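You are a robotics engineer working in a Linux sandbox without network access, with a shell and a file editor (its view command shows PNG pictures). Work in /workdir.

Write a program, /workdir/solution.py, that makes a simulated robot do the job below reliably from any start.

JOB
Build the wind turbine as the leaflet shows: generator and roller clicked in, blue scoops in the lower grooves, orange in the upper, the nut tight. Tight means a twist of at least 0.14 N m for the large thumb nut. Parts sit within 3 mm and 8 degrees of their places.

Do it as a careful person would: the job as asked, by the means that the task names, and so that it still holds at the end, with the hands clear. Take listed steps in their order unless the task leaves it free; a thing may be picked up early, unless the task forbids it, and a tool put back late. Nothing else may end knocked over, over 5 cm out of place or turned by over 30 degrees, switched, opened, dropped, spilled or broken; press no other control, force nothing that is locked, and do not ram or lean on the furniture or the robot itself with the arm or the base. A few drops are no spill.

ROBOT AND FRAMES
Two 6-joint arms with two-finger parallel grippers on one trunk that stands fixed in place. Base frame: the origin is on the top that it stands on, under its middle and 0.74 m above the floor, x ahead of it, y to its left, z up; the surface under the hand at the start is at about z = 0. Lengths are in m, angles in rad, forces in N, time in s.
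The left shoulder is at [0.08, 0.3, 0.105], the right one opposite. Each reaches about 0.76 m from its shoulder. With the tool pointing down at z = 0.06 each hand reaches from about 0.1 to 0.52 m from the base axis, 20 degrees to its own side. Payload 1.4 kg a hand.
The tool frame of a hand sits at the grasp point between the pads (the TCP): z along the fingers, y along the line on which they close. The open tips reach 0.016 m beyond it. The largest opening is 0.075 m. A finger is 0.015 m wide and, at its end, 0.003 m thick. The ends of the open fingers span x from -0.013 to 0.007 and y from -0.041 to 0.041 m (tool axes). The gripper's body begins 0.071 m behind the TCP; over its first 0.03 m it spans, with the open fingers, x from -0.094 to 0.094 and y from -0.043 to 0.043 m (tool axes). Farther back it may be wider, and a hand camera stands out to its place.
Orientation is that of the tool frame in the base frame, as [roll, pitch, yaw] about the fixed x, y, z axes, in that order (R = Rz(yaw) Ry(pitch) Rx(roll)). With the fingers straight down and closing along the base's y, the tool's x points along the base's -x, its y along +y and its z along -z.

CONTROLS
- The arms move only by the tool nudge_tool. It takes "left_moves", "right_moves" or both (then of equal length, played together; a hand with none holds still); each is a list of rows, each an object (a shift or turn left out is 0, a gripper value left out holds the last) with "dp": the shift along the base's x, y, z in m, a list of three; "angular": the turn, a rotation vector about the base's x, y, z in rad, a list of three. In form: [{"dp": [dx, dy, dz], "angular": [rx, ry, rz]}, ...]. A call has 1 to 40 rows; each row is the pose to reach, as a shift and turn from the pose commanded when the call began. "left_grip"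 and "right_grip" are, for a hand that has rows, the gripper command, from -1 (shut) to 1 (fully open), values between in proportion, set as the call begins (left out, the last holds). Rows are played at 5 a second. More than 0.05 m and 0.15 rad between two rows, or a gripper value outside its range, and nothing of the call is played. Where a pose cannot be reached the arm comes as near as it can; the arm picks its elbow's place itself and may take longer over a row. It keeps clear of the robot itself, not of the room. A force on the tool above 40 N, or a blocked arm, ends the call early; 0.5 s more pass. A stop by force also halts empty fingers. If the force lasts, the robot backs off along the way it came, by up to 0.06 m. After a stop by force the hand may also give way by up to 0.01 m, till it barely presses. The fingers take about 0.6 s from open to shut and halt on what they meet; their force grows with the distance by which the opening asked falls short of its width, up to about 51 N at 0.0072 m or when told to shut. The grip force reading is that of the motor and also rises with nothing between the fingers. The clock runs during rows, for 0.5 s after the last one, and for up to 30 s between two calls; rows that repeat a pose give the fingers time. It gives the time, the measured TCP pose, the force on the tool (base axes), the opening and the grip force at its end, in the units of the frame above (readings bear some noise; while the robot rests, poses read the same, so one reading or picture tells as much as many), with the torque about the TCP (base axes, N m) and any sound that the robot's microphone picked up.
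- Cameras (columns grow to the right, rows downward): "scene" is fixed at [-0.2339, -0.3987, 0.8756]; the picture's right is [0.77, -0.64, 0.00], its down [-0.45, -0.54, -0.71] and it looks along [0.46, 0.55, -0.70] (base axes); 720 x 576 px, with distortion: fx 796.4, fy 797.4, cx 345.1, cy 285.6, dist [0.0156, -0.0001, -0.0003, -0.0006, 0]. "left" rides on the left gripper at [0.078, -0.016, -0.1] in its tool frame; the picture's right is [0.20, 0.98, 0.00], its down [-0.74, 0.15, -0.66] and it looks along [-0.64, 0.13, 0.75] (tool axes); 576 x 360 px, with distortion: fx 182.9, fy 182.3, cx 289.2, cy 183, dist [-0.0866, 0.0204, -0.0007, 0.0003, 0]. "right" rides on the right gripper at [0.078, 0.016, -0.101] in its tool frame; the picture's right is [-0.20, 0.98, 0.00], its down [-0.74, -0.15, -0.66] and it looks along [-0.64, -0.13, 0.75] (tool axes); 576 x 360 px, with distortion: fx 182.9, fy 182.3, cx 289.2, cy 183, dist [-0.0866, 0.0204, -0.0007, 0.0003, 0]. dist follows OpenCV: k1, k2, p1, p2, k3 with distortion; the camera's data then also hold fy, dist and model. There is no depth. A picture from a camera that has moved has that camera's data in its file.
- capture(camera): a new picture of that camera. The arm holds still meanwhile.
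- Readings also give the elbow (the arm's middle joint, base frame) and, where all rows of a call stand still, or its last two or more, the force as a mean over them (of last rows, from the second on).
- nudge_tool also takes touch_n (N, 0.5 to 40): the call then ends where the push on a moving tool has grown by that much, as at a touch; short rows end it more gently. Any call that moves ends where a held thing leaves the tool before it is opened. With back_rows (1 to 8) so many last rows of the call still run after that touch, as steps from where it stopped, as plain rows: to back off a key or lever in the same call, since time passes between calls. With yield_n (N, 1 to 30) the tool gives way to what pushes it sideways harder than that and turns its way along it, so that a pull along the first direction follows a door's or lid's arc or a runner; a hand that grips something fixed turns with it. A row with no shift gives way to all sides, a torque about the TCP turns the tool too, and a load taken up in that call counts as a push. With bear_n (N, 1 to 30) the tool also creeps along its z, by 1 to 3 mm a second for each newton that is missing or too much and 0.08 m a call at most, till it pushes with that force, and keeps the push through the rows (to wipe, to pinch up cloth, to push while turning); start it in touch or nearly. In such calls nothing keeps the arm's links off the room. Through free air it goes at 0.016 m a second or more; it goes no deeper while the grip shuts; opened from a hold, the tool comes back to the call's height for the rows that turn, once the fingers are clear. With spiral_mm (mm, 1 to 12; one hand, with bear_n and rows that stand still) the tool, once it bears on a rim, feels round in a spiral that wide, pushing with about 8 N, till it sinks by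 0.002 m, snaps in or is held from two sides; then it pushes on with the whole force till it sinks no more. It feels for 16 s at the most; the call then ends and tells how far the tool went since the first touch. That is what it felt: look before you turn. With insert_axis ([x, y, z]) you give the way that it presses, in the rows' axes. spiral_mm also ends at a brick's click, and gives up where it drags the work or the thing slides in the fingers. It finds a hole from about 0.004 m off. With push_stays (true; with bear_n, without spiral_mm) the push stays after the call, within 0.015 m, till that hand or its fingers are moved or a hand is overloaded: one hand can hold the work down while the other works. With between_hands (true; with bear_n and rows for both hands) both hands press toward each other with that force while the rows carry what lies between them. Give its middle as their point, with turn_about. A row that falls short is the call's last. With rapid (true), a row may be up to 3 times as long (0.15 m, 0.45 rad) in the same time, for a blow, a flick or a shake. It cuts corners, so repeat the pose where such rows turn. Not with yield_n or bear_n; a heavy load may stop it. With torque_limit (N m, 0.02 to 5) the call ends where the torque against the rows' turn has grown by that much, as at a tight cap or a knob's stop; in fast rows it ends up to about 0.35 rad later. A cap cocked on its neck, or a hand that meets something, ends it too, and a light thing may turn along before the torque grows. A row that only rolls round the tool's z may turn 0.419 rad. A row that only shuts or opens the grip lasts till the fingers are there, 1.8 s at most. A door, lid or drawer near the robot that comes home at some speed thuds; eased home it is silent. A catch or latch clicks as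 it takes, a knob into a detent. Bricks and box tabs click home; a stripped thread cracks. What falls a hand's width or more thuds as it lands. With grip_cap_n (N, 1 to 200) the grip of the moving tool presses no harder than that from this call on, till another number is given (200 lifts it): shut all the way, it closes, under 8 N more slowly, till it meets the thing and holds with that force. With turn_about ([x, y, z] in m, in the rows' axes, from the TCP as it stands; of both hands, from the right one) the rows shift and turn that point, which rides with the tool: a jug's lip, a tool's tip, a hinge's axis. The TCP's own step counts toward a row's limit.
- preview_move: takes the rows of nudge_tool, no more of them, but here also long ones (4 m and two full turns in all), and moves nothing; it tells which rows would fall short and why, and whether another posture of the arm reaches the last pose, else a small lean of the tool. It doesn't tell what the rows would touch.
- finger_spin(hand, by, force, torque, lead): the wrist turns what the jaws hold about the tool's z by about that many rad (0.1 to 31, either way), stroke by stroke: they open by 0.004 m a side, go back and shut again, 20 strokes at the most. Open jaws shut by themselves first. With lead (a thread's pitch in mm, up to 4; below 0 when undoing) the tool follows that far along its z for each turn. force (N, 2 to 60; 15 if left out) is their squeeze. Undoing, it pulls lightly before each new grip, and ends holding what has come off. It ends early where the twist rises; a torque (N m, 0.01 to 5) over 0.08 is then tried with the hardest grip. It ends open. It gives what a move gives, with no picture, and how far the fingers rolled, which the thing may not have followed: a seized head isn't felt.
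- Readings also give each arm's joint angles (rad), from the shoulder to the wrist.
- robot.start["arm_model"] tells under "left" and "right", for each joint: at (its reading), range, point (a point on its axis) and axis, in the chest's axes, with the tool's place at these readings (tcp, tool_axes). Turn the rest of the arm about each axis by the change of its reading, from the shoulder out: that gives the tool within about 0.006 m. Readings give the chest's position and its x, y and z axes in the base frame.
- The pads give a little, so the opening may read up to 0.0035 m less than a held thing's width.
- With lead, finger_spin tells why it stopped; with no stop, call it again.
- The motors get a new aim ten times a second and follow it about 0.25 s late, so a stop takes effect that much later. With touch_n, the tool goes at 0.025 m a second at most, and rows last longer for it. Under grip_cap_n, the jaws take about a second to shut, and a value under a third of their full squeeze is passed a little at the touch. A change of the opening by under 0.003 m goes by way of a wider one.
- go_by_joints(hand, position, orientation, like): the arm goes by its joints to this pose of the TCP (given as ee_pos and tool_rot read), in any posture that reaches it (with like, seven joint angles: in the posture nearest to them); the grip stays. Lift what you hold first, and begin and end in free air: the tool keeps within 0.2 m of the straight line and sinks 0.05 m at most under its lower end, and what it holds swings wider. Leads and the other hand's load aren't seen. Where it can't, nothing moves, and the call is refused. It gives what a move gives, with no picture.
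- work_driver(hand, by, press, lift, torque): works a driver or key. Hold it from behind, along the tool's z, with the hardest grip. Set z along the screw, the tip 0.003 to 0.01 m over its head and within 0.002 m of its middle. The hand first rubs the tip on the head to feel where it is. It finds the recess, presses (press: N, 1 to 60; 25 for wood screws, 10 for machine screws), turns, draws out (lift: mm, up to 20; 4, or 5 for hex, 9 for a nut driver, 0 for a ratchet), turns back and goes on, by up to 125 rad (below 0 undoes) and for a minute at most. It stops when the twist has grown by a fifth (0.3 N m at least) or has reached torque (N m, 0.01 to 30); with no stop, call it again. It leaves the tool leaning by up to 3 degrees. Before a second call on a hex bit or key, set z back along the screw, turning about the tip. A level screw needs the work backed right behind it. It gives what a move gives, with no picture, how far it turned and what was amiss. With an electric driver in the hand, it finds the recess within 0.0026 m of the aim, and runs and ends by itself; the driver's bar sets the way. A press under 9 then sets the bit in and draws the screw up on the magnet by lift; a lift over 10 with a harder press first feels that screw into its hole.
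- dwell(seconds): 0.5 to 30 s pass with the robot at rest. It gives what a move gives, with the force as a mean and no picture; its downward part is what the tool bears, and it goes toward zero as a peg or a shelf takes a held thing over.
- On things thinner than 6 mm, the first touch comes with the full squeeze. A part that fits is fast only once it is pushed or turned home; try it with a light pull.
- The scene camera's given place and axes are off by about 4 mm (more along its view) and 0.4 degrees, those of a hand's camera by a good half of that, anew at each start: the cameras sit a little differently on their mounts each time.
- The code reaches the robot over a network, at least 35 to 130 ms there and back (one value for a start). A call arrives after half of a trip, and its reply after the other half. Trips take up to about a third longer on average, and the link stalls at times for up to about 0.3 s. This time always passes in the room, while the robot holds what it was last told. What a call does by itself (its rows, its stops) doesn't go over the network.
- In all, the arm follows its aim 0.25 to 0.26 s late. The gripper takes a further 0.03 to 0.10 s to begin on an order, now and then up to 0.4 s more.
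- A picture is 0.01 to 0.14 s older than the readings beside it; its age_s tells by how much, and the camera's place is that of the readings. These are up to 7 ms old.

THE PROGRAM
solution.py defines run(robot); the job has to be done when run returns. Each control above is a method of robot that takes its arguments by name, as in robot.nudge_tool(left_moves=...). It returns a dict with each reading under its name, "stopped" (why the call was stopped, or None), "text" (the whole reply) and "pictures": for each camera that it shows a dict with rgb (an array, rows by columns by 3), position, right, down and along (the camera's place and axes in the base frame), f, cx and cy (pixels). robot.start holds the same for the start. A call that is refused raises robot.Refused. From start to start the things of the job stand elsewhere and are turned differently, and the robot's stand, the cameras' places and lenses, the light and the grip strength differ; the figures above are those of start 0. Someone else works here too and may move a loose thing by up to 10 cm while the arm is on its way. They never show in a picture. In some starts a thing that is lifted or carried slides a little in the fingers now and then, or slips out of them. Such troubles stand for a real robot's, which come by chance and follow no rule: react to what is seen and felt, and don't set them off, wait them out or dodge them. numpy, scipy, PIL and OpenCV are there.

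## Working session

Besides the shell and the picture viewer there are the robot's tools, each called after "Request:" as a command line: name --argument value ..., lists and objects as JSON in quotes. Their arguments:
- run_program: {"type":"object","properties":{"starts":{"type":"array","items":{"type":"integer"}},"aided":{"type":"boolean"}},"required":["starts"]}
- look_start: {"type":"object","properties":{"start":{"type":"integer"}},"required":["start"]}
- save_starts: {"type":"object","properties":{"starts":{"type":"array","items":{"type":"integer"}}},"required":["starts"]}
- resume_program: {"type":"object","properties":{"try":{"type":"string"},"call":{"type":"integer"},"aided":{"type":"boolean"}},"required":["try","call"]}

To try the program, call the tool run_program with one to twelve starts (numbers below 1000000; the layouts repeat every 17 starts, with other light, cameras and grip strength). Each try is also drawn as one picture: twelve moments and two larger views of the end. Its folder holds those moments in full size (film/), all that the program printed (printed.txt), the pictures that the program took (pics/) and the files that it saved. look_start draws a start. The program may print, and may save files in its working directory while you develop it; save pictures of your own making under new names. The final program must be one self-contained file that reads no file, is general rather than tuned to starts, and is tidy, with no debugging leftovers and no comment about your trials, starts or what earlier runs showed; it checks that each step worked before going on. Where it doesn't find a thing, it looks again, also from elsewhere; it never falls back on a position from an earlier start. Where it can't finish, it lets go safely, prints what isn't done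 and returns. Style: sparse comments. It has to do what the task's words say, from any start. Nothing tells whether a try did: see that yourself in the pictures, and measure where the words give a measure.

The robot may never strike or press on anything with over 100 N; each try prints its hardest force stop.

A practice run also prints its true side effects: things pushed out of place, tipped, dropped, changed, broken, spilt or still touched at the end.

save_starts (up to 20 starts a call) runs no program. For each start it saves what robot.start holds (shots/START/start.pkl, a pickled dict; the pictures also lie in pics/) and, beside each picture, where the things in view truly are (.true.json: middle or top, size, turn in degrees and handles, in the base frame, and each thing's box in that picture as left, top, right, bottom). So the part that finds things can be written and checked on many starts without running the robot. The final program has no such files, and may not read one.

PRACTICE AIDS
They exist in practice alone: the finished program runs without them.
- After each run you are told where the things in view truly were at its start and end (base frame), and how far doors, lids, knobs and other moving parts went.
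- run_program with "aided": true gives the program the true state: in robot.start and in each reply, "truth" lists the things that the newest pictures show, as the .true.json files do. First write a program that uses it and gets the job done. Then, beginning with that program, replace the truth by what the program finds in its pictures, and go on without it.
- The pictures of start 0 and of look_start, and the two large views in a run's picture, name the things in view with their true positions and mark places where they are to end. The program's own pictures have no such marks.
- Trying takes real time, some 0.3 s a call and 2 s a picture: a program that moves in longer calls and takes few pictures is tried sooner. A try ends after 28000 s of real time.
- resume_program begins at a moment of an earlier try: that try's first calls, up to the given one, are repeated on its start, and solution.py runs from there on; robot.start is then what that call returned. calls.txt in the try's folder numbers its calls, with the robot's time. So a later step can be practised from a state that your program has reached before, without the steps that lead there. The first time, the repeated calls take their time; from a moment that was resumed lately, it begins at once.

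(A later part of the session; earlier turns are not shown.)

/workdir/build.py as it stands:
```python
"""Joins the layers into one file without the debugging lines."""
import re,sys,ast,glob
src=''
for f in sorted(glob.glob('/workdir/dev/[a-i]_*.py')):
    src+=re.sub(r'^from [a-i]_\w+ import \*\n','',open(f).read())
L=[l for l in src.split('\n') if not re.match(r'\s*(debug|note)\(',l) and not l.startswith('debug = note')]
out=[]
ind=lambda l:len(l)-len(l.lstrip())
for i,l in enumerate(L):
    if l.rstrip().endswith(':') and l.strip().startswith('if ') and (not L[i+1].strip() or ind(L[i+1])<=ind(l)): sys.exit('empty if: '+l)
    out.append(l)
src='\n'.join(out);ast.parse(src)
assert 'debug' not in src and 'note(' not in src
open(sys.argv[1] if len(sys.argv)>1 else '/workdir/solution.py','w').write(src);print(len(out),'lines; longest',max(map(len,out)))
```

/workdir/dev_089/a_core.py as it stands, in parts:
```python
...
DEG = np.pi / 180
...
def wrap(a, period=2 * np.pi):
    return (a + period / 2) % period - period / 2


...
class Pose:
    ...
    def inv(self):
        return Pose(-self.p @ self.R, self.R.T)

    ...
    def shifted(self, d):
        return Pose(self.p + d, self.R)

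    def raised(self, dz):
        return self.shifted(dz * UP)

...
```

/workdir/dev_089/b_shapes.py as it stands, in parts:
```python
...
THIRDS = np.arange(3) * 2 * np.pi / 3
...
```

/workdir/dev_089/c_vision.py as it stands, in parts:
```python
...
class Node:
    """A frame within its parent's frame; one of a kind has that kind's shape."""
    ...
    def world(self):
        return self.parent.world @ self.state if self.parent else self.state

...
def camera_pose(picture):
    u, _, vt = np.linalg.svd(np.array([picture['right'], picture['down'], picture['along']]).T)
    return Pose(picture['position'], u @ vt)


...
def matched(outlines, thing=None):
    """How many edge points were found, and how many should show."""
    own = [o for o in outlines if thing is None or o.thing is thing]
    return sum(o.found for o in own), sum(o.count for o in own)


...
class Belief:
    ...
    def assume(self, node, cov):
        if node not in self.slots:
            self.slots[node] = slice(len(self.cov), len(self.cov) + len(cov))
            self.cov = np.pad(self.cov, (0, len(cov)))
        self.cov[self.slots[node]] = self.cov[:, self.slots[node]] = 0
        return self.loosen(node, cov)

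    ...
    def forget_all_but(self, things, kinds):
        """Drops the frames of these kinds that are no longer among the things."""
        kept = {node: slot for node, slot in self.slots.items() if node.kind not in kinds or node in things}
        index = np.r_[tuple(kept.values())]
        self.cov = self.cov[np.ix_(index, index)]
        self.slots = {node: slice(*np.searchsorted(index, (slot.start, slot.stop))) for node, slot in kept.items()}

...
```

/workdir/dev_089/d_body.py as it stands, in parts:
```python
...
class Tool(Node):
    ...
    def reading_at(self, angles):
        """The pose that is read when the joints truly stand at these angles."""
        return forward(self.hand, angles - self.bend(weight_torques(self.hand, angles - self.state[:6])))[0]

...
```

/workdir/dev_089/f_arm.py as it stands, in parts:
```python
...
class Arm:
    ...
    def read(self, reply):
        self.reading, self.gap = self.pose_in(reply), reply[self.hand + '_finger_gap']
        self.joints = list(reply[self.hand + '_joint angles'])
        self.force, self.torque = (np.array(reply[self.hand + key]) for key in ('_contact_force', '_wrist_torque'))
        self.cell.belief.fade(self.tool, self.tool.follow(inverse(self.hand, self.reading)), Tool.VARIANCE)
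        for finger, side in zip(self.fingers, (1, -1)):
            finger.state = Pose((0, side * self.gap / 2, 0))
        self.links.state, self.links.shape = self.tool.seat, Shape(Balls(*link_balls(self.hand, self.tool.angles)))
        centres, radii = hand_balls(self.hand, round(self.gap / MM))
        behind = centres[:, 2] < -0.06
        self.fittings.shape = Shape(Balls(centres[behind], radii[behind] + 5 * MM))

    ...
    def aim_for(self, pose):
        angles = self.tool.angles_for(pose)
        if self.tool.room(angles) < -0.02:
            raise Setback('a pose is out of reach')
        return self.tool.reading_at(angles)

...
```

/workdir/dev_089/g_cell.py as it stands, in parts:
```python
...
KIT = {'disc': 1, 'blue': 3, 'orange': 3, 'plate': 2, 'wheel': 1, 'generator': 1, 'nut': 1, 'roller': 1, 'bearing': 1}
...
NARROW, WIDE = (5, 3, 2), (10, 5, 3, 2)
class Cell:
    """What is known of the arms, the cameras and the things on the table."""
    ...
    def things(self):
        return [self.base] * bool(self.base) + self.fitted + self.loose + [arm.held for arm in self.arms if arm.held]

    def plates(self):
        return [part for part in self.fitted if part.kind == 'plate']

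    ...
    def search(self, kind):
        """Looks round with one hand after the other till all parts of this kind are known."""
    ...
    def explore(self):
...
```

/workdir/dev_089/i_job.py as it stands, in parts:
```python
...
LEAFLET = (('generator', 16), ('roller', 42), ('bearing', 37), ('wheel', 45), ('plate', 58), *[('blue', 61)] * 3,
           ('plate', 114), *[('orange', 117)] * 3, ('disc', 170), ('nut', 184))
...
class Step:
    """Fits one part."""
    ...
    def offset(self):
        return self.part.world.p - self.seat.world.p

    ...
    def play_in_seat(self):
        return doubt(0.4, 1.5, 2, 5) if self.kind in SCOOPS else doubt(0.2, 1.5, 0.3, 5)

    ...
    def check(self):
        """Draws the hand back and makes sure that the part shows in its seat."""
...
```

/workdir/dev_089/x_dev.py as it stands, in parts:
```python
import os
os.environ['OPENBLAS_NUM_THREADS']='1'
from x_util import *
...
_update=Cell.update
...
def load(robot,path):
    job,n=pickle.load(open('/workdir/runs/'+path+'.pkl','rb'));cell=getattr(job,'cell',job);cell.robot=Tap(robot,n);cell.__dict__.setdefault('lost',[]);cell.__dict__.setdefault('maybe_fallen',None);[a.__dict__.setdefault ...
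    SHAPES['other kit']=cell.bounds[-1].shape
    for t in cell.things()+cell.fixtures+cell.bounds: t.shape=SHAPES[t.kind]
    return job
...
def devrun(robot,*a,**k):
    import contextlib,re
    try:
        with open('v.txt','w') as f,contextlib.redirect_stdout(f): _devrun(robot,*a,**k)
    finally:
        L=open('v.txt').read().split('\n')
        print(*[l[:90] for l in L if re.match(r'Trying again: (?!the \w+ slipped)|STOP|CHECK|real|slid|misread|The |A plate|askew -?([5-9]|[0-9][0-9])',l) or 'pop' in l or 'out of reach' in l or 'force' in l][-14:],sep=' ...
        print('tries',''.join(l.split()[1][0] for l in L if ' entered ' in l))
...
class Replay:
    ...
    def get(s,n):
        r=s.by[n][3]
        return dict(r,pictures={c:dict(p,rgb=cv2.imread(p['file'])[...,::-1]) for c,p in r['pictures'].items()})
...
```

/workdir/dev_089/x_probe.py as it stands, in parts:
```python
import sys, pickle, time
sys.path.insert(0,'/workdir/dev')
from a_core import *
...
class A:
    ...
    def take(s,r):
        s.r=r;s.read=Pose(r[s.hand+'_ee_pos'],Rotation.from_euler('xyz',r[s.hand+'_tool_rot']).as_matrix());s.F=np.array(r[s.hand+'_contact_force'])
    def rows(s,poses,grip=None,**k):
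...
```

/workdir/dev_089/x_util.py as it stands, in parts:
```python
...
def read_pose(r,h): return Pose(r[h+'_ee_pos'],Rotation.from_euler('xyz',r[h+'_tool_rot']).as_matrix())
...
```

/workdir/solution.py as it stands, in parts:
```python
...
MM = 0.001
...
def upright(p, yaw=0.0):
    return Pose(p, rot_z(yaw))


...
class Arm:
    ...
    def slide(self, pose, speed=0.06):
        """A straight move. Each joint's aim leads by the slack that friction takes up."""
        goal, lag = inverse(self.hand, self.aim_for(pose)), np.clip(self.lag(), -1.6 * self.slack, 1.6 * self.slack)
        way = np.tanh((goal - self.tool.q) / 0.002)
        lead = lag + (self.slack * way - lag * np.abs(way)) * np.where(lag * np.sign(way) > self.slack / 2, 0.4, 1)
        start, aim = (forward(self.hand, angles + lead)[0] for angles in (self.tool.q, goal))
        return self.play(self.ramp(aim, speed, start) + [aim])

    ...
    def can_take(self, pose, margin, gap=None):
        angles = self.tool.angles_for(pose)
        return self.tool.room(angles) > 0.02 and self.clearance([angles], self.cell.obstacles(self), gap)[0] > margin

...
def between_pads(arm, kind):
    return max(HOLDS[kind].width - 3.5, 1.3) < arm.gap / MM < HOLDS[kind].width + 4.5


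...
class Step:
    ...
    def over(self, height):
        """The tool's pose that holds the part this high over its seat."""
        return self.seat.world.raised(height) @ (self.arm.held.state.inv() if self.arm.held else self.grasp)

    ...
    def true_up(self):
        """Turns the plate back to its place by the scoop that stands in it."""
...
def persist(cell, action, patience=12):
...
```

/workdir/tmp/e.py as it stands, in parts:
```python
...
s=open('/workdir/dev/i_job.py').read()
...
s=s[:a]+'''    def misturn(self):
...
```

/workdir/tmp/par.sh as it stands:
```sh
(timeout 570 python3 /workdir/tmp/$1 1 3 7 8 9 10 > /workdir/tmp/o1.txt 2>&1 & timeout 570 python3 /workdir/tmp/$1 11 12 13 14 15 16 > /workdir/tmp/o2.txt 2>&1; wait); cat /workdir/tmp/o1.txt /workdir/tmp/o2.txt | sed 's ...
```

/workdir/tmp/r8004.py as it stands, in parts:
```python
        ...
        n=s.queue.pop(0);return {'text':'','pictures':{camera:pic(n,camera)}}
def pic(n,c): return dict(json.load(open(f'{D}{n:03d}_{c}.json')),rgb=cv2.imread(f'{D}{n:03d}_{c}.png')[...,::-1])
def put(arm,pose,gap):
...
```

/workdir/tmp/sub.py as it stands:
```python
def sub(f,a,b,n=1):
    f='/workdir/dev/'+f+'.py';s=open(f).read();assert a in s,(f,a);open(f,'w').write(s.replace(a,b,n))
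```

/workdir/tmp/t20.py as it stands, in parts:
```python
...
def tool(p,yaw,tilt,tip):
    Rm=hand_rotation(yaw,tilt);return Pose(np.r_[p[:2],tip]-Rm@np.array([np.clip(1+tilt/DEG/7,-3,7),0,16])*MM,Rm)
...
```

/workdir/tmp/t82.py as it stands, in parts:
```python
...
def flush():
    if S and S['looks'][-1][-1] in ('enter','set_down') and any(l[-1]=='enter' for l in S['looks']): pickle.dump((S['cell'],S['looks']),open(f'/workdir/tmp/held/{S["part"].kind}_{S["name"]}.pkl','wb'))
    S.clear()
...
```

View /workdir/tmp/a.png

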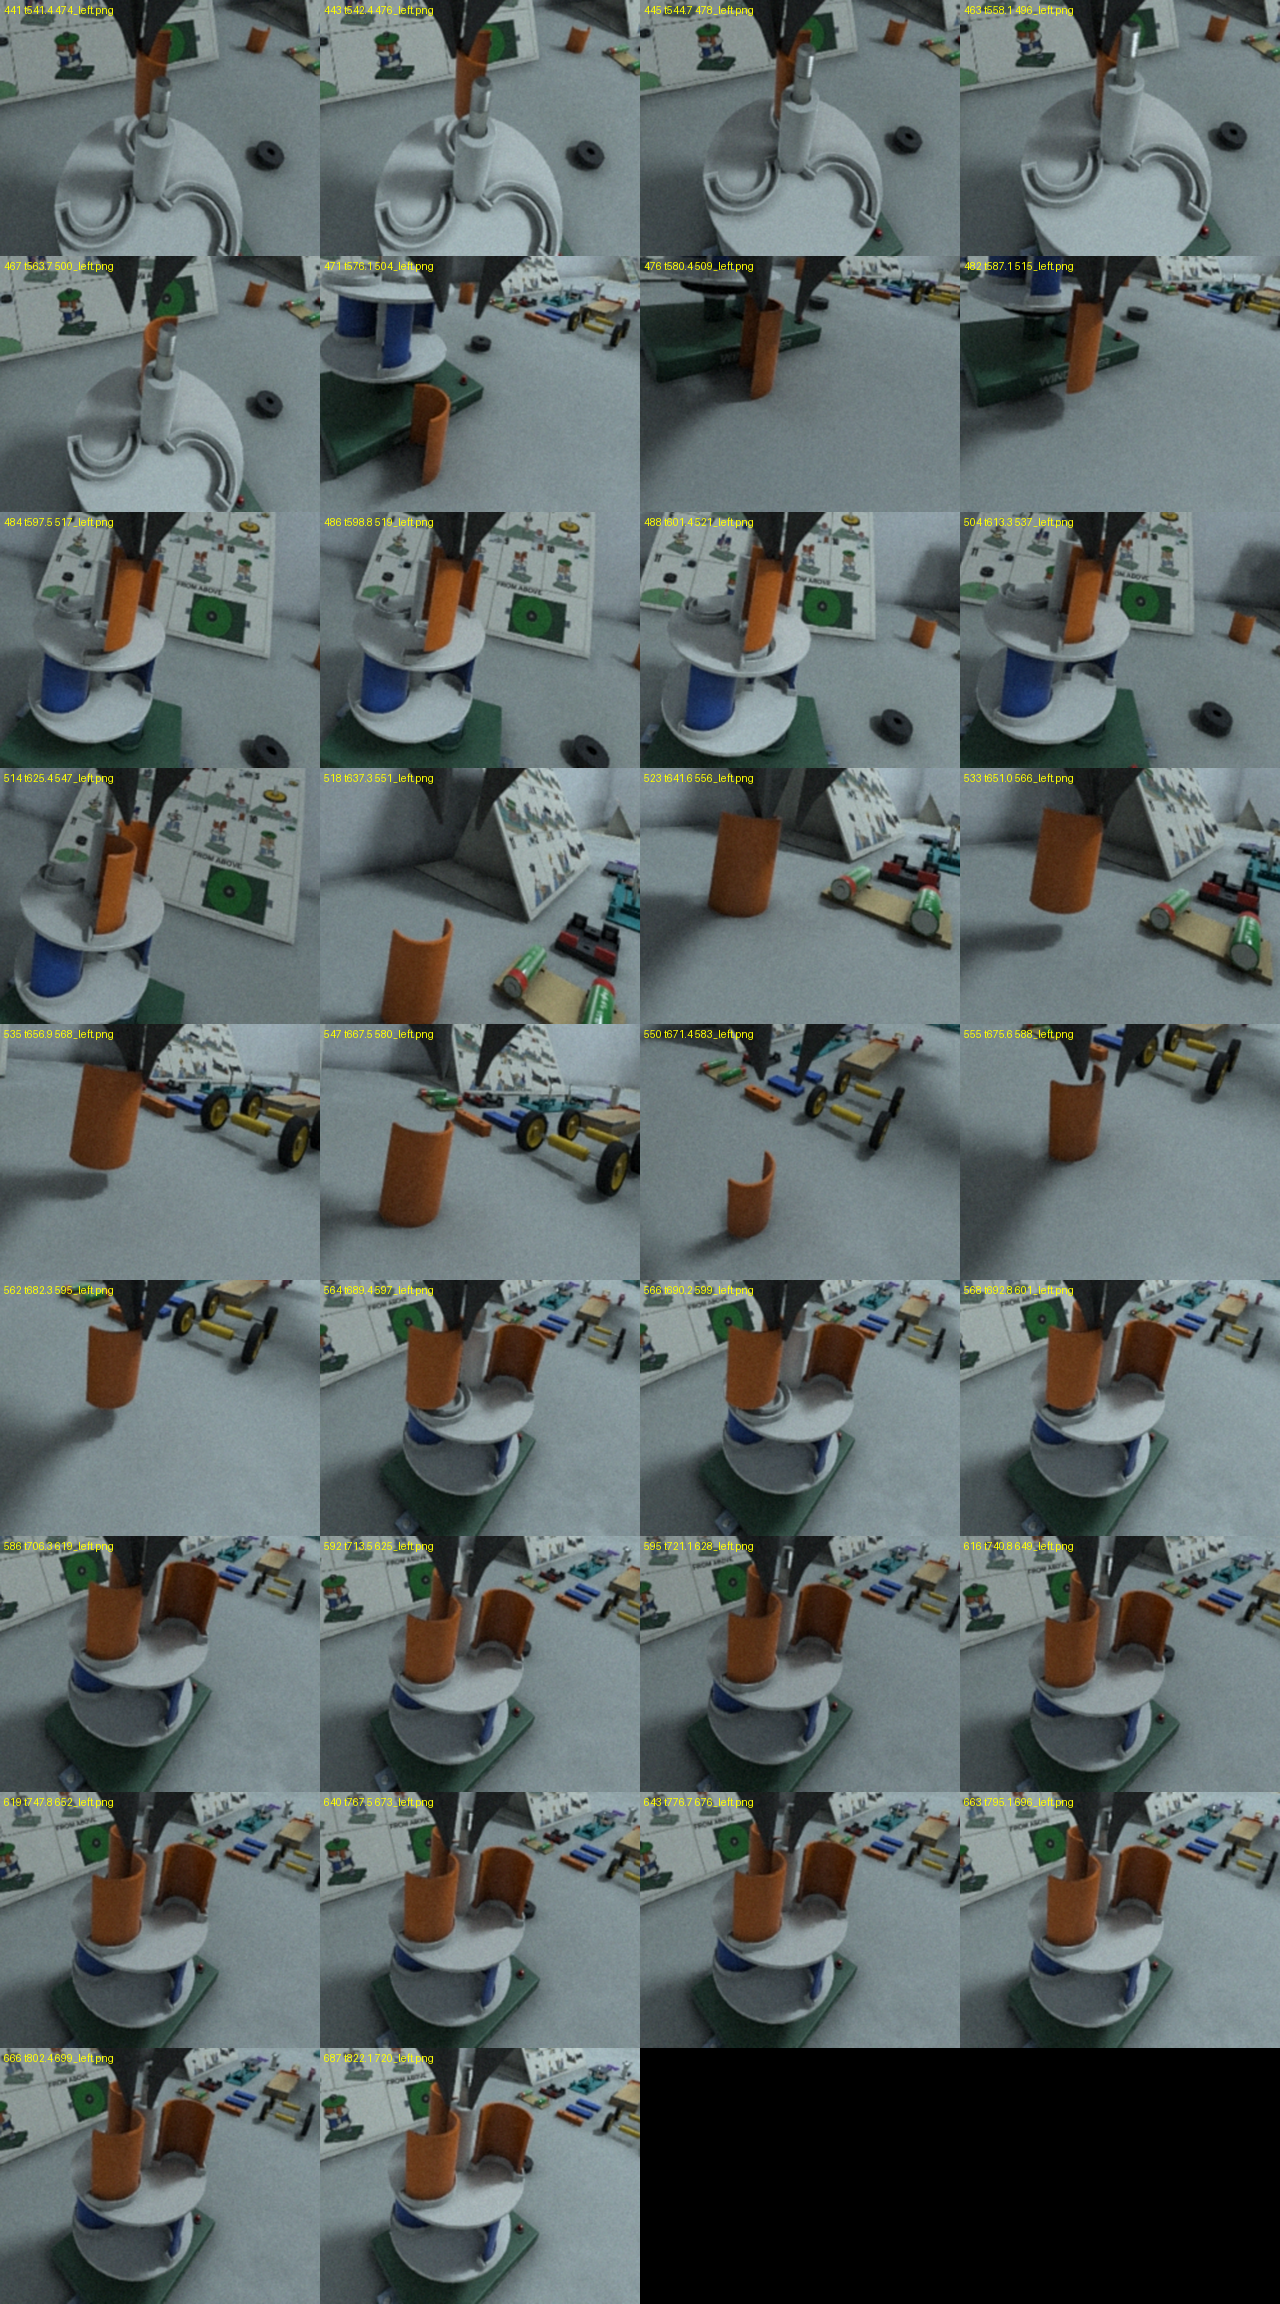

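Request:
save_starts --starts '[8015]'

```text
shots/8015: start.pkl, pics/000_scene.true.json, pics/000_right.true.json, pics/000_left.true.json
```

```bash
cd /workdir/tmp; cat > ghost.py <<'EOF'
"""ghost.py RUN STEP FIRST_PICTURE NSTEPS: runs steps on the pictures of an unaided try"""
import sys,os;os.environ['OPENBLAS_NUM_THREADS']='1';sys.path.insert(0,os.environ.get('DEV','/workdir/dev'))
import i_job
from x_dev import *
import x_dev
Cell.update=x_dev._update;Cell.add_loose=x_dev._add
run,K,first,N=sys.argv[1],*map(int,sys.argv[2:5]);D=f'/workdir/runs/{run}/pics/'
P=sorted((int(p.split('_')[0]),p.split('_')[1][:-4]) for p in os.listdir(D) if p.endswith('.png') and not p.startswith('000'))
def pic(n,c): return dict(json.load(open(f'{D}{n:03d}_{c}.json')),rgb=cv2.imread(f'{D}{n:03d}_{c}.png')[...,::-1])
def put(arm,pose,gap=None):
    r=dict(R.start);r[arm.hand+'_ee_pos']=pose.p;r[arm.hand+'_tool_rot']=Rotation.from_matrix(pose.R).as_euler('xyz');r[arm.hand+'_finger_gap']=arm.gap if gap is None else gap;arm.read(r);arm.aim=arm.reading
class Fake:
    class Refused(Exception): pass
    start=pickle.load(open(f'/workdir/shots/{run.split("start")[1]}/start.pkl','rb'))
    def capture(s,camera):
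        while P[0][1]!=camera: print('skipping',P.pop(0))
        s.n=P.pop(0)[0];p=pic(s.n,camera)
        if camera=='left': put(cell.arms[0],camera_pose(p)@(read_pose(s.start,'left').inv()@camera_pose(s.start['pictures']['left'])).inv())
        return {'text':'','pictures':{camera:p}}
R=Fake();cell=Cell(R);arm=cell.arms[0]
def play(s,aims,gap=None,**k): put(s,aims[-1],gap if gap is None else max(gap,.0037));return {'stopped':None}
Arm.play=play;Arm.inch=lambda *a:None;Arm.would_go=lambda *a:True
Arm.go_to=lambda s,q:put(s,s.tool.reading_at(q))
Arm.sink=lambda s,point,goal,*a,**k:put(s,s.aim_for(s.tool.world.shifted(goal-s.tool.world(point)).raised(.002*bool(s.held))))
i_job.note=lambda s,tag:print('  ',R.n,tag,s.offset()*1e3)
cell.explore()
for kind,h in LEAFLET[:K]:
    st=Step(cell,kind,h);seat=st.seats[0];cell.loose.remove(next(p for p in cell.loose if p.kind==kind))
    st.part=Node(seat.state,seat.parent,kind);cell.fitted.append(st.part);cell.belief.assume(st.part,st.play_in_seat())
cell.belief.forget_all_but(cell.things(),KIT)
P[:]=[p for p in P if p[0]>=first];ims=[]
def update(self,views,reaches=NARROW):
    o,odd=x_dev._update(self,views,reaches)
    print(R.n,'yaws',[round(wrap(p.state.yaw-i*np.pi/3,THIRDS[1])/DEG,1) for i,p in enumerate(self.plates())],'odd',[t.kind for t in odd],[(t.kind[0],)+matched(o,t) for t in self.fitted[4:]]);return o,odd
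Cell.update=update
st.seat=seat;st.check()
for step in LEAFLET[K:K+N]: Step(cell,*step).run()
EOF
time python3 ghost.py 089_start8015 9 457 2 2>&1 | sed 's/np.float64//g' | cut -c1-220
```

```text
458 yaws [(-2.7), (-1.3)] odd [] [('p', 108, 115), ('b', 23, 23), ('b', 0, 0), ('b', 8, 12), ('p', 265, 312)]
let go plate False [ 0.01 -0.1  -0.5   0.44  0.08 -1.29]
plan orange 2.6 left [265.  47.] tilt 20 arc 7 spot None
462 yaws [(-2.8), (-1.3)] odd [] [('p', 12, 12), ('b', 0, 0), ('b', 0, 0), ('b', 2, 2), ('p', 0, 0)]
466 yaws [(-2.7), (-1.2)] odd [] [('p', 0, 0), ('b', 0, 0), ('b', 0, 0), ('b', 0, 0), ('p', 0, 0)]
closed [0.45 0.34 0.5 ] gap 3.7
472 yaws [(-2.7), (-1.2)] odd [] [('p', 0, 0), ('b', 0, 0), ('b', 0, 0), ('b', 0, 0), ('p', 0, 0)]
475 yaws [(-3.0), (-1.5)] odd [] [('p', 91, 98), ('b', 24, 24), ('b', 0, 0), ('b', 2, 3), ('p', 311, 362)]
478 yaws [(-3.1), (-1.4)] odd [] [('p', 5, 5), ('b', 0, 0), ('b', 0, 0), ('b', 0, 0), ('p', 152, 210)]
   478 lined [-1.11  0.67 11.58]
   478 entered [-0.02  0.12 -0.01]
496 yaws [(-3.1), (-1.5)] odd [] [('p', 6, 6), ('b', 0, 0), ('b', 0, 0), ('b', 0, 0), ('p', 163, 223)]
   496 seen [0.38 0.48 0.06]
501 yaws [(-3.2), (-8.2)] odd [] [('p', 89, 100), ('b', 24, 25), ('b', 0, 0), ('b', 3, 3), ('p', 285, 342), ('o', 73, 80)]
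let go orange False [0.09 0.27 0.7  0.7  0.71 1.4 ]
plan orange 3.0 left [274. 231.] tilt 40 arc -21 spot None
505 yaws [(-2.8), (-8.2)] odd [] [('p', 157, 194), ('b', 30, 32), ('b', 8, 8), ('b', 70, 77), ('p', 182, 212), ('o', 49, 54)]
509 yaws [(-2.8), (-8.2)] odd ['plate'] [('p', 33, 51), ('b', 0, 0), ('b', 11, 13), ('b', 15, 16), ('p', 0, 0), ('o', 0, 0)]
closed [ 0.05 -0.29  0.69] gap 3.7
515 yaws [(-2.9), (-8.2)] odd [] [('p', 36, 67), ('b', 0, 0), ('b', 13, 20), ('b', 34, 41), ('p', 0, 3), ('o', 0, 0)]
518 yaws [(-2.1), (-21.3)] odd [] [('p', 179, 188), ('b', 32, 44), ('b', 0, 0), ('b', 25, 27), ('p', 196, 233), ('o', 42, 56)]
521 yaws [(-2.1), (-21.3)] odd [] [('p', 73, 87), ('b', 11, 18), ('b', 0, 0), ('b', 28, 28), ('p', 71, 110), ('o', 1, 3)]
   521 lined [-1.05  1.6  11.93]
   521 entered [0.17 0.57 0.05]
537 yaws [(-1.7), (-23.6)] odd [] [('p', 84, 97), ('b', 15, 21), ('b', 0, 0), ('b', 29, 31), ('p', 61, 97), ('o', 2, 4)]
   537 seen [ 1.11 -1.51  0.27]
   537 trued [-1.37  1.34  1.38]
   537 trued [ 3.44 -0.58  3.26]
   537 trued [-0.99  1.63  0.88]
   537 trued [-0.86  1.64  0.98]
   537 trued [-0.76  1.66  1.07]
   537 trued [-0.65  1.67  1.18]
slid plate 0.45 0.76 [ 0.   0.  -0.   0.1 -0.1 12.7]
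548 yaws [(9.5), (-4.4)] odd [] [('p', 147, 171), ('b', 30, 38), ('b', 0, 0), ('b', 31, 31), ('p', 188, 222), ('o', 49, 56), ('o', 111, 116)]
let go orange False [ 0.29 -0.26  1.12 -0.8   1.1   3.  ]
real	0m34.705s
user	0m33.767s
sys	0m0.743s
```

```bash
cd /workdir/tmp; cat > h4.py <<'EOF'
import glob,re,pickle,itertools
for v in sorted(glob.glob('/workdir/runs/0[5-8]*/v.txt')):
    L=open(v).read().split('\n');T=[(int(m[1]),m[2],l) for l in L for m in [re.match(r'\[(\d+)\] (\w+) trued',l)] if m]
    if not T: continue
    f=open(v.replace('v.txt','log.pkl'),'rb');Y=[]
    while f.peek(1):
        n,name,k,r=pickle.load(f)
        for t in r.get('truth') or []:
            if t['name']=='rotor plate' and t['centre'][2]>.07 and name=='capture': Y.append((n,t['centre'][2]>.11,(t['yaw']+90+60*(t['centre'][2]>.11)+60)%120-60))
    for _,g in itertools.groupby(enumerate(T),lambda x:x[1][0]-x[0]):
        g=[x[1] for x in g];a,b=g[0][0],g[-1][0]
        def ba(u): return [y for n,h,y in Y if n<a and h==u][-1:]+[y for n,h,y in Y if n>b and h==u][:1]
        print(v.split('/')[-2][1:].replace('start',''),a,g[0][1][0],len(g),'low',*ba(0),'up',*ba(1),'foot',*[m[1] for x in g for m in [re.search(r'foot (\d+)',x[2])] if m])
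EOF
python3 h4.py | sed 's/\.0//g' | sort -k3,3 -k4,4n | awk '$4>1 || NR%3==0'
```

```text
63_199 331 b 1 low -4 1 up 56 -4 foot 61
63_185 688 b 3 low 14 0 up -60 -2 foot 63 62 62
72_224 607 b 3 low -11 0 up -60 2 foot 60 63 62
69_220 427 b 8 low 28 2 up -60 2 foot 60 60 60 60 60 60 60 60
52_163 778 o 1 low 1 1 up 5 1 foot 117
69_222 575 o 1 low 2 2 up -1 -2 foot 118
69_216 669 o 2 low -1 -1 up -11 -2 foot 116 116
72_230 763 o 2 low 1 1 up 10 -1 foot 116 117
88_8004 721 o 2 low 1 2 up -7 -2 foot 117 116
```

```bash
cd /workdir; cat > tmp/p8.py <<'EOF'
from sub import sub
sub('i_job','''    return (wrap(plates_below[-1].state.yaw, THIRDS[1]) + THIRDS[1]) / 2 if plates_below else 0.0
''','''    if not plates_below:
        return 0.0
    lower = wrap(plates_below[-1].state.yaw, THIRDS[1])
    return THIRDS[1] / 2 + lower - np.clip(lower / 2, -1.5 * DEG, 1.5 * DEG)
''')
sub('i_job',"    def true_up(self):","    def true_up(self, overshoot=0.0):")
sub('i_job',"upright((0, 0, 0), off / steps)","upright((0, 0, 0), (off + np.sign(off) * overshoot) / steps)")
sub('i_job','''            before, plate.state = plate.state, plate.state @ upright((0, 0, 0), (off + np.sign(off) * overshoot) / steps)
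''','''            before = plate.state
            plate.state = before @ upright((0, 0, 0), (off + np.sign(off) * overshoot) / steps)
''')
sub('i_job',"can_take(self.over(MM), 1.5","can_take(self.over(2 * MM), 1.5")
sub('i_job',"self.arm.slide(self.over(MM), 0.01)","self.arm.slide(self.over(2 * MM), 0.01)")
sub('i_job','''        for _ in range(4):
            efforts = self.efforts(holds)''','''        for attempt in range(4):
            efforts = self.efforts(holds)''')
sub('i_job','''            if between_pads(arm, self.kind):
                self.true_up()''','''            if between_pads(arm, self.kind):
                self.true_up(attempt * 1.5 * DEG)''')
EOF
PYTHONPATH=tmp python3 tmp/p8.py; cd tmp; python3 - <<'EOF'
s=open('ghost.py').read()
s=s.replace("st.seat=seat;st.check()","""_tu=Step.true_up
def tu(s,*a):
    if R.n==537:
        cell.robot=None;pickle.dump((s,504),open(f'/workdir/runs/{run}/state_x.pkl','wb'));sys.stdout.flush();print('saved',flush=True);os._exit(0)
    _tu(s,*a)
Step.true_up=tu
st.seat=seat;st.check()""")
open('ghost2.py','w').write(s)
EOF
python3 ghost2.py 089_start8015 9 457 2 | tail -1; cd ..; python3 -c "
import sys;sys.path.insert(0,'dev')
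from x_dev import *
print(pickle.load(open('runs/089_start8015/state_x.pkl','rb')))"; cat > stub_8015.py <<'EOF'
import sys
sys.path.insert(0, '/workdir/dev')
from x_dev import *
import x_dev
_load = x_dev.load
def run(robot):
    steps = []
    def load(robot, path):
        steps.append(_load(robot, path)); return steps[0].cell
    def hook(cell):
        st = steps[0]; cell.true_shaft = np.array([.345, .225, 0]); cell.clicks = 2
        st.bring_in = st.true_up
        persist(cell, st.run)
    x_dev.load = load
    devrun(robot, state='089_start8015/state_x', upto=12, at=504, hook=hook)
EOF
cp stub_8015.py solution.py
```

```text
saved
(<i_job.Step object at 0x7f5a5815f0e0>, 504)
```

Request:
resume_program --try "089_start8015" --call 503 --aided true

```text
start 8015: the program ran to its end; ended at 821 s after 160 calls; force stops 0; side effects: none; picture: runs/091_start8015/film.png
truly, at the start (base frame, m): ball bearing middle [0.466, 0.047, 0.004], turned -176.0 degrees; drive wheel middle [0.2, 0.172, 0.007], turned -72.0 degrees; rotor plate middle [0.427, 0.401, 0.028], turned -154.0 degrees; blue scoop middle [0.202, -0.145, 0.026], turned 13.0 degrees; blue scoop middle [0.173, 0.102, 0.026], turned 101.0 degrees; blue scoop middle [0.262, -0.064, 0.026], turned -81.0 degrees; rotor plate middle [0.479, 0.254, 0.028], turned -89.0 degrees; orange scoop middle [0.274, 0.225, 0.026], turned 162.0 degrees; orange scoop middle [0.279, 0.051, 0.026], turned -86.0 degrees; orange scoop middle [0.553, -0.094, 0.026], turned 75.0 degrees; rotor disc middle [0.26, 0.584, 0.007], turned 95.0 degrees; generator middle [0.219, 0.271, 0.018], turned -64.0 degrees; drive roller middle [0.434, -0.032, 0.006], turned 81.0 degrees; large thumb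 nut middle [0.373, 0.057, 0.008], turned -9.0 degrees; axle keeper middle [0.395, -0.27, 0.005], turned -90.0 degrees; axle keeper middle [0.395, -0.21, 0.005], turned -90.0 degrees
truly, at the end (base frame, m): rotor plate middle [0.345, 0.225, 0.086], turned -167.0 degrees; blue scoop middle [0.372, 0.209, 0.087], turned -47.0 degrees; blue scoop middle [0.318, 0.21, 0.087], turned -168.0 degrees; blue scoop middle [0.345, 0.256, 0.087], turned 74.0 degrees; rotor plate middle [0.345, 0.225, 0.142], turned -109.0 degrees; orange scoop middle [0.344, 0.194, 0.143], turned -108.0 degrees; orange scoop middle [0.372, 0.24, 0.143], turned 12.0 degrees; orange scoop middle [0.318, 0.242, 0.143], turned 132.0 degrees; rotor disc middle [0.26, 0.584, 0.007], turned 95.0 degrees; generator middle [0.345, 0.19, 0.034], turned -92.0 degrees; large thumb nut middle [0.373, 0.057, 0.008], turned -9.0 degrees; roof panel middle [0.485, -0.638, 0.014], turned -90.0 degrees; buggy chassis middle [0.455, -0.46, 0.028], turned -90.0 degrees; wheel axle middle [0.285, -0.26, 0.022], turned -90.0 degrees
slid plate 0.58 0.91 [ 0.   0.   0.   0.  -0.  12.1]
slid plate 0.57 0.77 [-0.  -0.  -0.   0.1 -0.1  9.8]
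askew 13 1.7
slid plate 0.63 0.83 [ 0.  -0.  -0.   0.1 -0.   8.9]
slid plate 0.67 0.81 [ 0.  -0.   0.   0.   0.1 -4.4]
askew 13 1.4
slid plate 0.63 0.86 [-0.   0.   0.   0.1 -0.  10.7]
askew 13 1.2
real 318 clicks 2
tries o
```

```bash
cd /workdir; cp tmp/built_089.py solution.py; grep -v "sink" runs/091_start8015/v.txt | cut -c1-150 | head -70; cat > tmp/yaws.py <<'EOF'
import pickle,sys
f=open(f'/workdir/runs/{sys.argv[1]}/log.pkl','rb');last=None
while f.peek(1):
    n,name,k,r=pickle.load(f)
    y=[((t['yaw']+90+60*(t['centre'][2]>.11)+60)%120-60,t['tilt']) for t in sorted((t for t in r.get('truth') or [] if t['name']=='rotor plate'),key=lambda t:t['centre'][2])]
    if len(y)==2 and y!=last: print(n,*[f'{a:g}({b})' for a,b in y],end='; ');last=y
EOF
python3 tmp/yaws.py 091_start8015
```

```text
[505] orange trued off 0.7 -0.6 2.1 | err -0.6 -0.7 1.2 | foot 117 tilt 1 (0.3) | F -2 2.8 -4
[506] orange trued off 0.7 -0.4 1.7 | err -0.8 -1.3 0.9 | foot 116 tilt 1 (0.5) | F -2.2 2.6 -3.7
[507] orange trued off 0.4 -0.2 2.1 | err -0.8 -0.9 1.2 | foot 117 tilt 1 (0.4) | F -2.1 2.8 -5.1
[508] orange trued off 0.8 -0.5 1.1 | err -0.2 -0.8 1.3 | foot 116 tilt 1 (0.3) | F -2.5 4 -3
[509] orange trued off 0.7 -0.5 1.2 | err -0 -0.5 1.4 | foot 116 tilt 1 (0.3) | F -2.5 3.6 -3.4
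[510] orange trued off 0.7 -0.6 1 | err -0.5 -1.1 1.2 | foot 116 tilt 1 (0.3) | F -3.3 3.6 -2.4
slid plate 0.58 0.91 [ 0.   0.   0.   0.  -0.  12.1]
let go orange False [ 0.44 -0.25  1.06 -1.19  0.7   1.79]
plan orange 7.1 left [ 557. -101.] tilt 50 arc 56 spot [289. -28.   0.]
  [520 t636.6] every row is in reach
closed [ 4.79 -0.08  0.95] gap 2.4
plan orange 2.4 left [292. -32.] tilt 30 arc 31 spot None
  [545 t667.2] every row is in reach
closed [ 1.01  0.71 -0.74] gap 4.3
[562] orange lined off -0.7 0.4 12.3 | err -0.4 -0.4 0.6 | foot 128 tilt 0 (0.3) | F 4.6 2.3 2.4
[578] orange entered off 0.1 0.5 0.1 | err 0.2 -0.2 0.3 | foot 116 tilt 0 (0.7) | F -3.8 0 0.1
[579] orange seen off -0.6 0.2 0.4 | err 0.3 -0.6 0.6 | foot 116 tilt 0 (0.7) | F -3.8 0 0.1
[580] orange trued off 1.4 -0.2 1 | err -0.1 -0.4 1.1 | foot 116 tilt 0 (0.7) | F 3.3 2 3.3
[581] orange trued off 0.6 -0.2 1.8 | err 0.2 -0.3 1.1 | foot 117 tilt 0 (0.3) | F 3.4 1.3 3
[582] orange trued off -0.4 0.1 1.6 | err 0.1 0.1 0.8 | foot 117 tilt 0 (0.3) | F 4.1 1.2 2.2
slid plate 0.57 0.77 [-0.  -0.  -0.   0.1 -0.1  9.8]
let go orange False [-0.21 -0.56  1.29 -0.11 -1.15  1.26]
askew 13 1.7
[606] orange trued off -0.6 -0.5 1.2 | err -1.5 -0.8 0.4 | foot 117 tilt 1 (1.1) | F 3.8 1.8 0.8
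[607] orange trued off -0.6 -0.5 1.2 | err -1.5 -1 -0.6 | foot 118 tilt 1 (1.1) | F 4.9 1.5 2.9
[608] orange trued off -0.5 -0.6 1.2 | err -1.4 -1.4 -0.6 | foot 118 tilt 1 (1.1) | F 3.7 2.5 3.1
slid plate 0.63 0.83 [ 0.  -0.  -0.   0.1 -0.   8.9]
slid plate 0.67 0.81 [ 0.  -0.   0.   0.   0.1 -4.4]
let go orange False [-0.35 -0.68  1.43 -0.6  -0.79  1.06]
askew 13 1.4
[632] orange trued off -0.6 -0.6 1.3 | err -0.7 -0.4 -0.5 | foot 117 tilt 1 (0.9) | F -2.1 0.5 -0.1
[633] orange trued off -0.5 -0.6 1.3 | err -1.7 -1.1 0.5 | foot 117 tilt 1 (0.9) | F 3.5 1.3 3
[634] orange trued off -0.5 -0.6 1.3 | err -0.6 -0 -0.5 | foot 117 tilt 1 (0.9) | F 4.2 1.2 2.6
slid plate 0.63 0.86 [-0.   0.   0.   0.1 -0.  10.7]
let go orange False [-0.7  -0.89  1.51 -0.56 -0.38  1.09]
askew 13 1.2
[656] orange trued off -0.7 -0.8 1.4 | err -1.7 -1.2 -0.3 | foot 118 tilt 1 (0.7) | F 4.7 0.7 3.1
[657] orange trued off -0.6 -0.9 1.4 | err -1.4 -0.5 -0.3 | foot 117 tilt 0 (0.8) | F 3.5 1.9 2.9
[658] orange trued off -0.6 -1 1.4 | err -0.9 -1 -1.3 | foot 118 tilt 1 (0.8) | F 4.1 0.7 5.1
let go orange False [-0.51 -0.55  1.53 -0.48 -0.06  0.52]
askew 0 1.0
[663] done orange est -19.9 22.3 117.8 lean -0.4 0.5 | err -0 -0.3 0.8 | z 117 169 yaw 132.0 tilt 0
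SAVED s12 at call 663 t808.4
real 318 clicks 2
505 0(0) -21(0); 506 0(0) -17(0); 507 1(0) -14(0); 508 4(0) -10(1); 509 8(0) -6(1); 510 11(0) -2(1); 511 12(0) -2(0); 570 12(0) -3(0); 580 13(0) -2(0); 581 17(0) 2(0); 582 22(0) 7(0); 605 20(0) 5(0); 606 23(0) 8(0); 607 27(0) 12(0); 608 31(0) 16(0); 631 30(0) 15(0); 632 33(0) 19(1); 633 35(0) 22(0); 634 42(0) 28(0); 655 42(0) 26(0); 656 42(0) 30(0); 657 43(0) 36(0); 658 43(0) 41(1); 659 43(0) 41(0); 
```

```bash
cd /workdir; python3 build.py && cp solution.py tmp/built_092.py && rm -rf dev_092 && cp -r dev dev_092; python3 -c "import solution; print('imports')"; grep -n "debug\|note(\|truth\|open(\|pickle" solution.py; diff tmp/built_089.py solution.py
```

```text
2259 lines; longest 120
imports
1902c1902,1905
<     return (wrap(plates_below[-1].state.yaw, THIRDS[1]) + THIRDS[1]) / 2 if plates_below else 0.0
---
>     if not plates_below:
>         return 0.0
>     lower = wrap(plates_below[-1].state.yaw, THIRDS[1])
>     return THIRDS[1] / 2 + lower - np.clip(lower / 2, -1.5 * DEG, 1.5 * DEG)
2014c2017
<     def true_up(self):
---
>     def true_up(self, overshoot=0.0):
2019,2020c2022,2024
<             before, plate.state = plate.state, plate.state @ upright((0, 0, 0), off / steps)
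<             if not self.arm.can_take(self.over(MM), 1.5 * MM, release_gap(self.kind)):
---
>             before = plate.state
>             plate.state = before @ upright((0, 0, 0), (off + np.sign(off) * overshoot) / steps)
>             if not self.arm.can_take(self.over(2 * MM), 1.5 * MM, release_gap(self.kind)):
2023c2027
<             self.arm.slide(self.over(MM), 0.01)
---
>             self.arm.slide(self.over(2 * MM), 0.01)
2172c2176
<         for _ in range(4):
---
>         for attempt in range(4):
2183c2187
<                 self.true_up()
---
>                 self.true_up(attempt * 1.5 * DEG)
```

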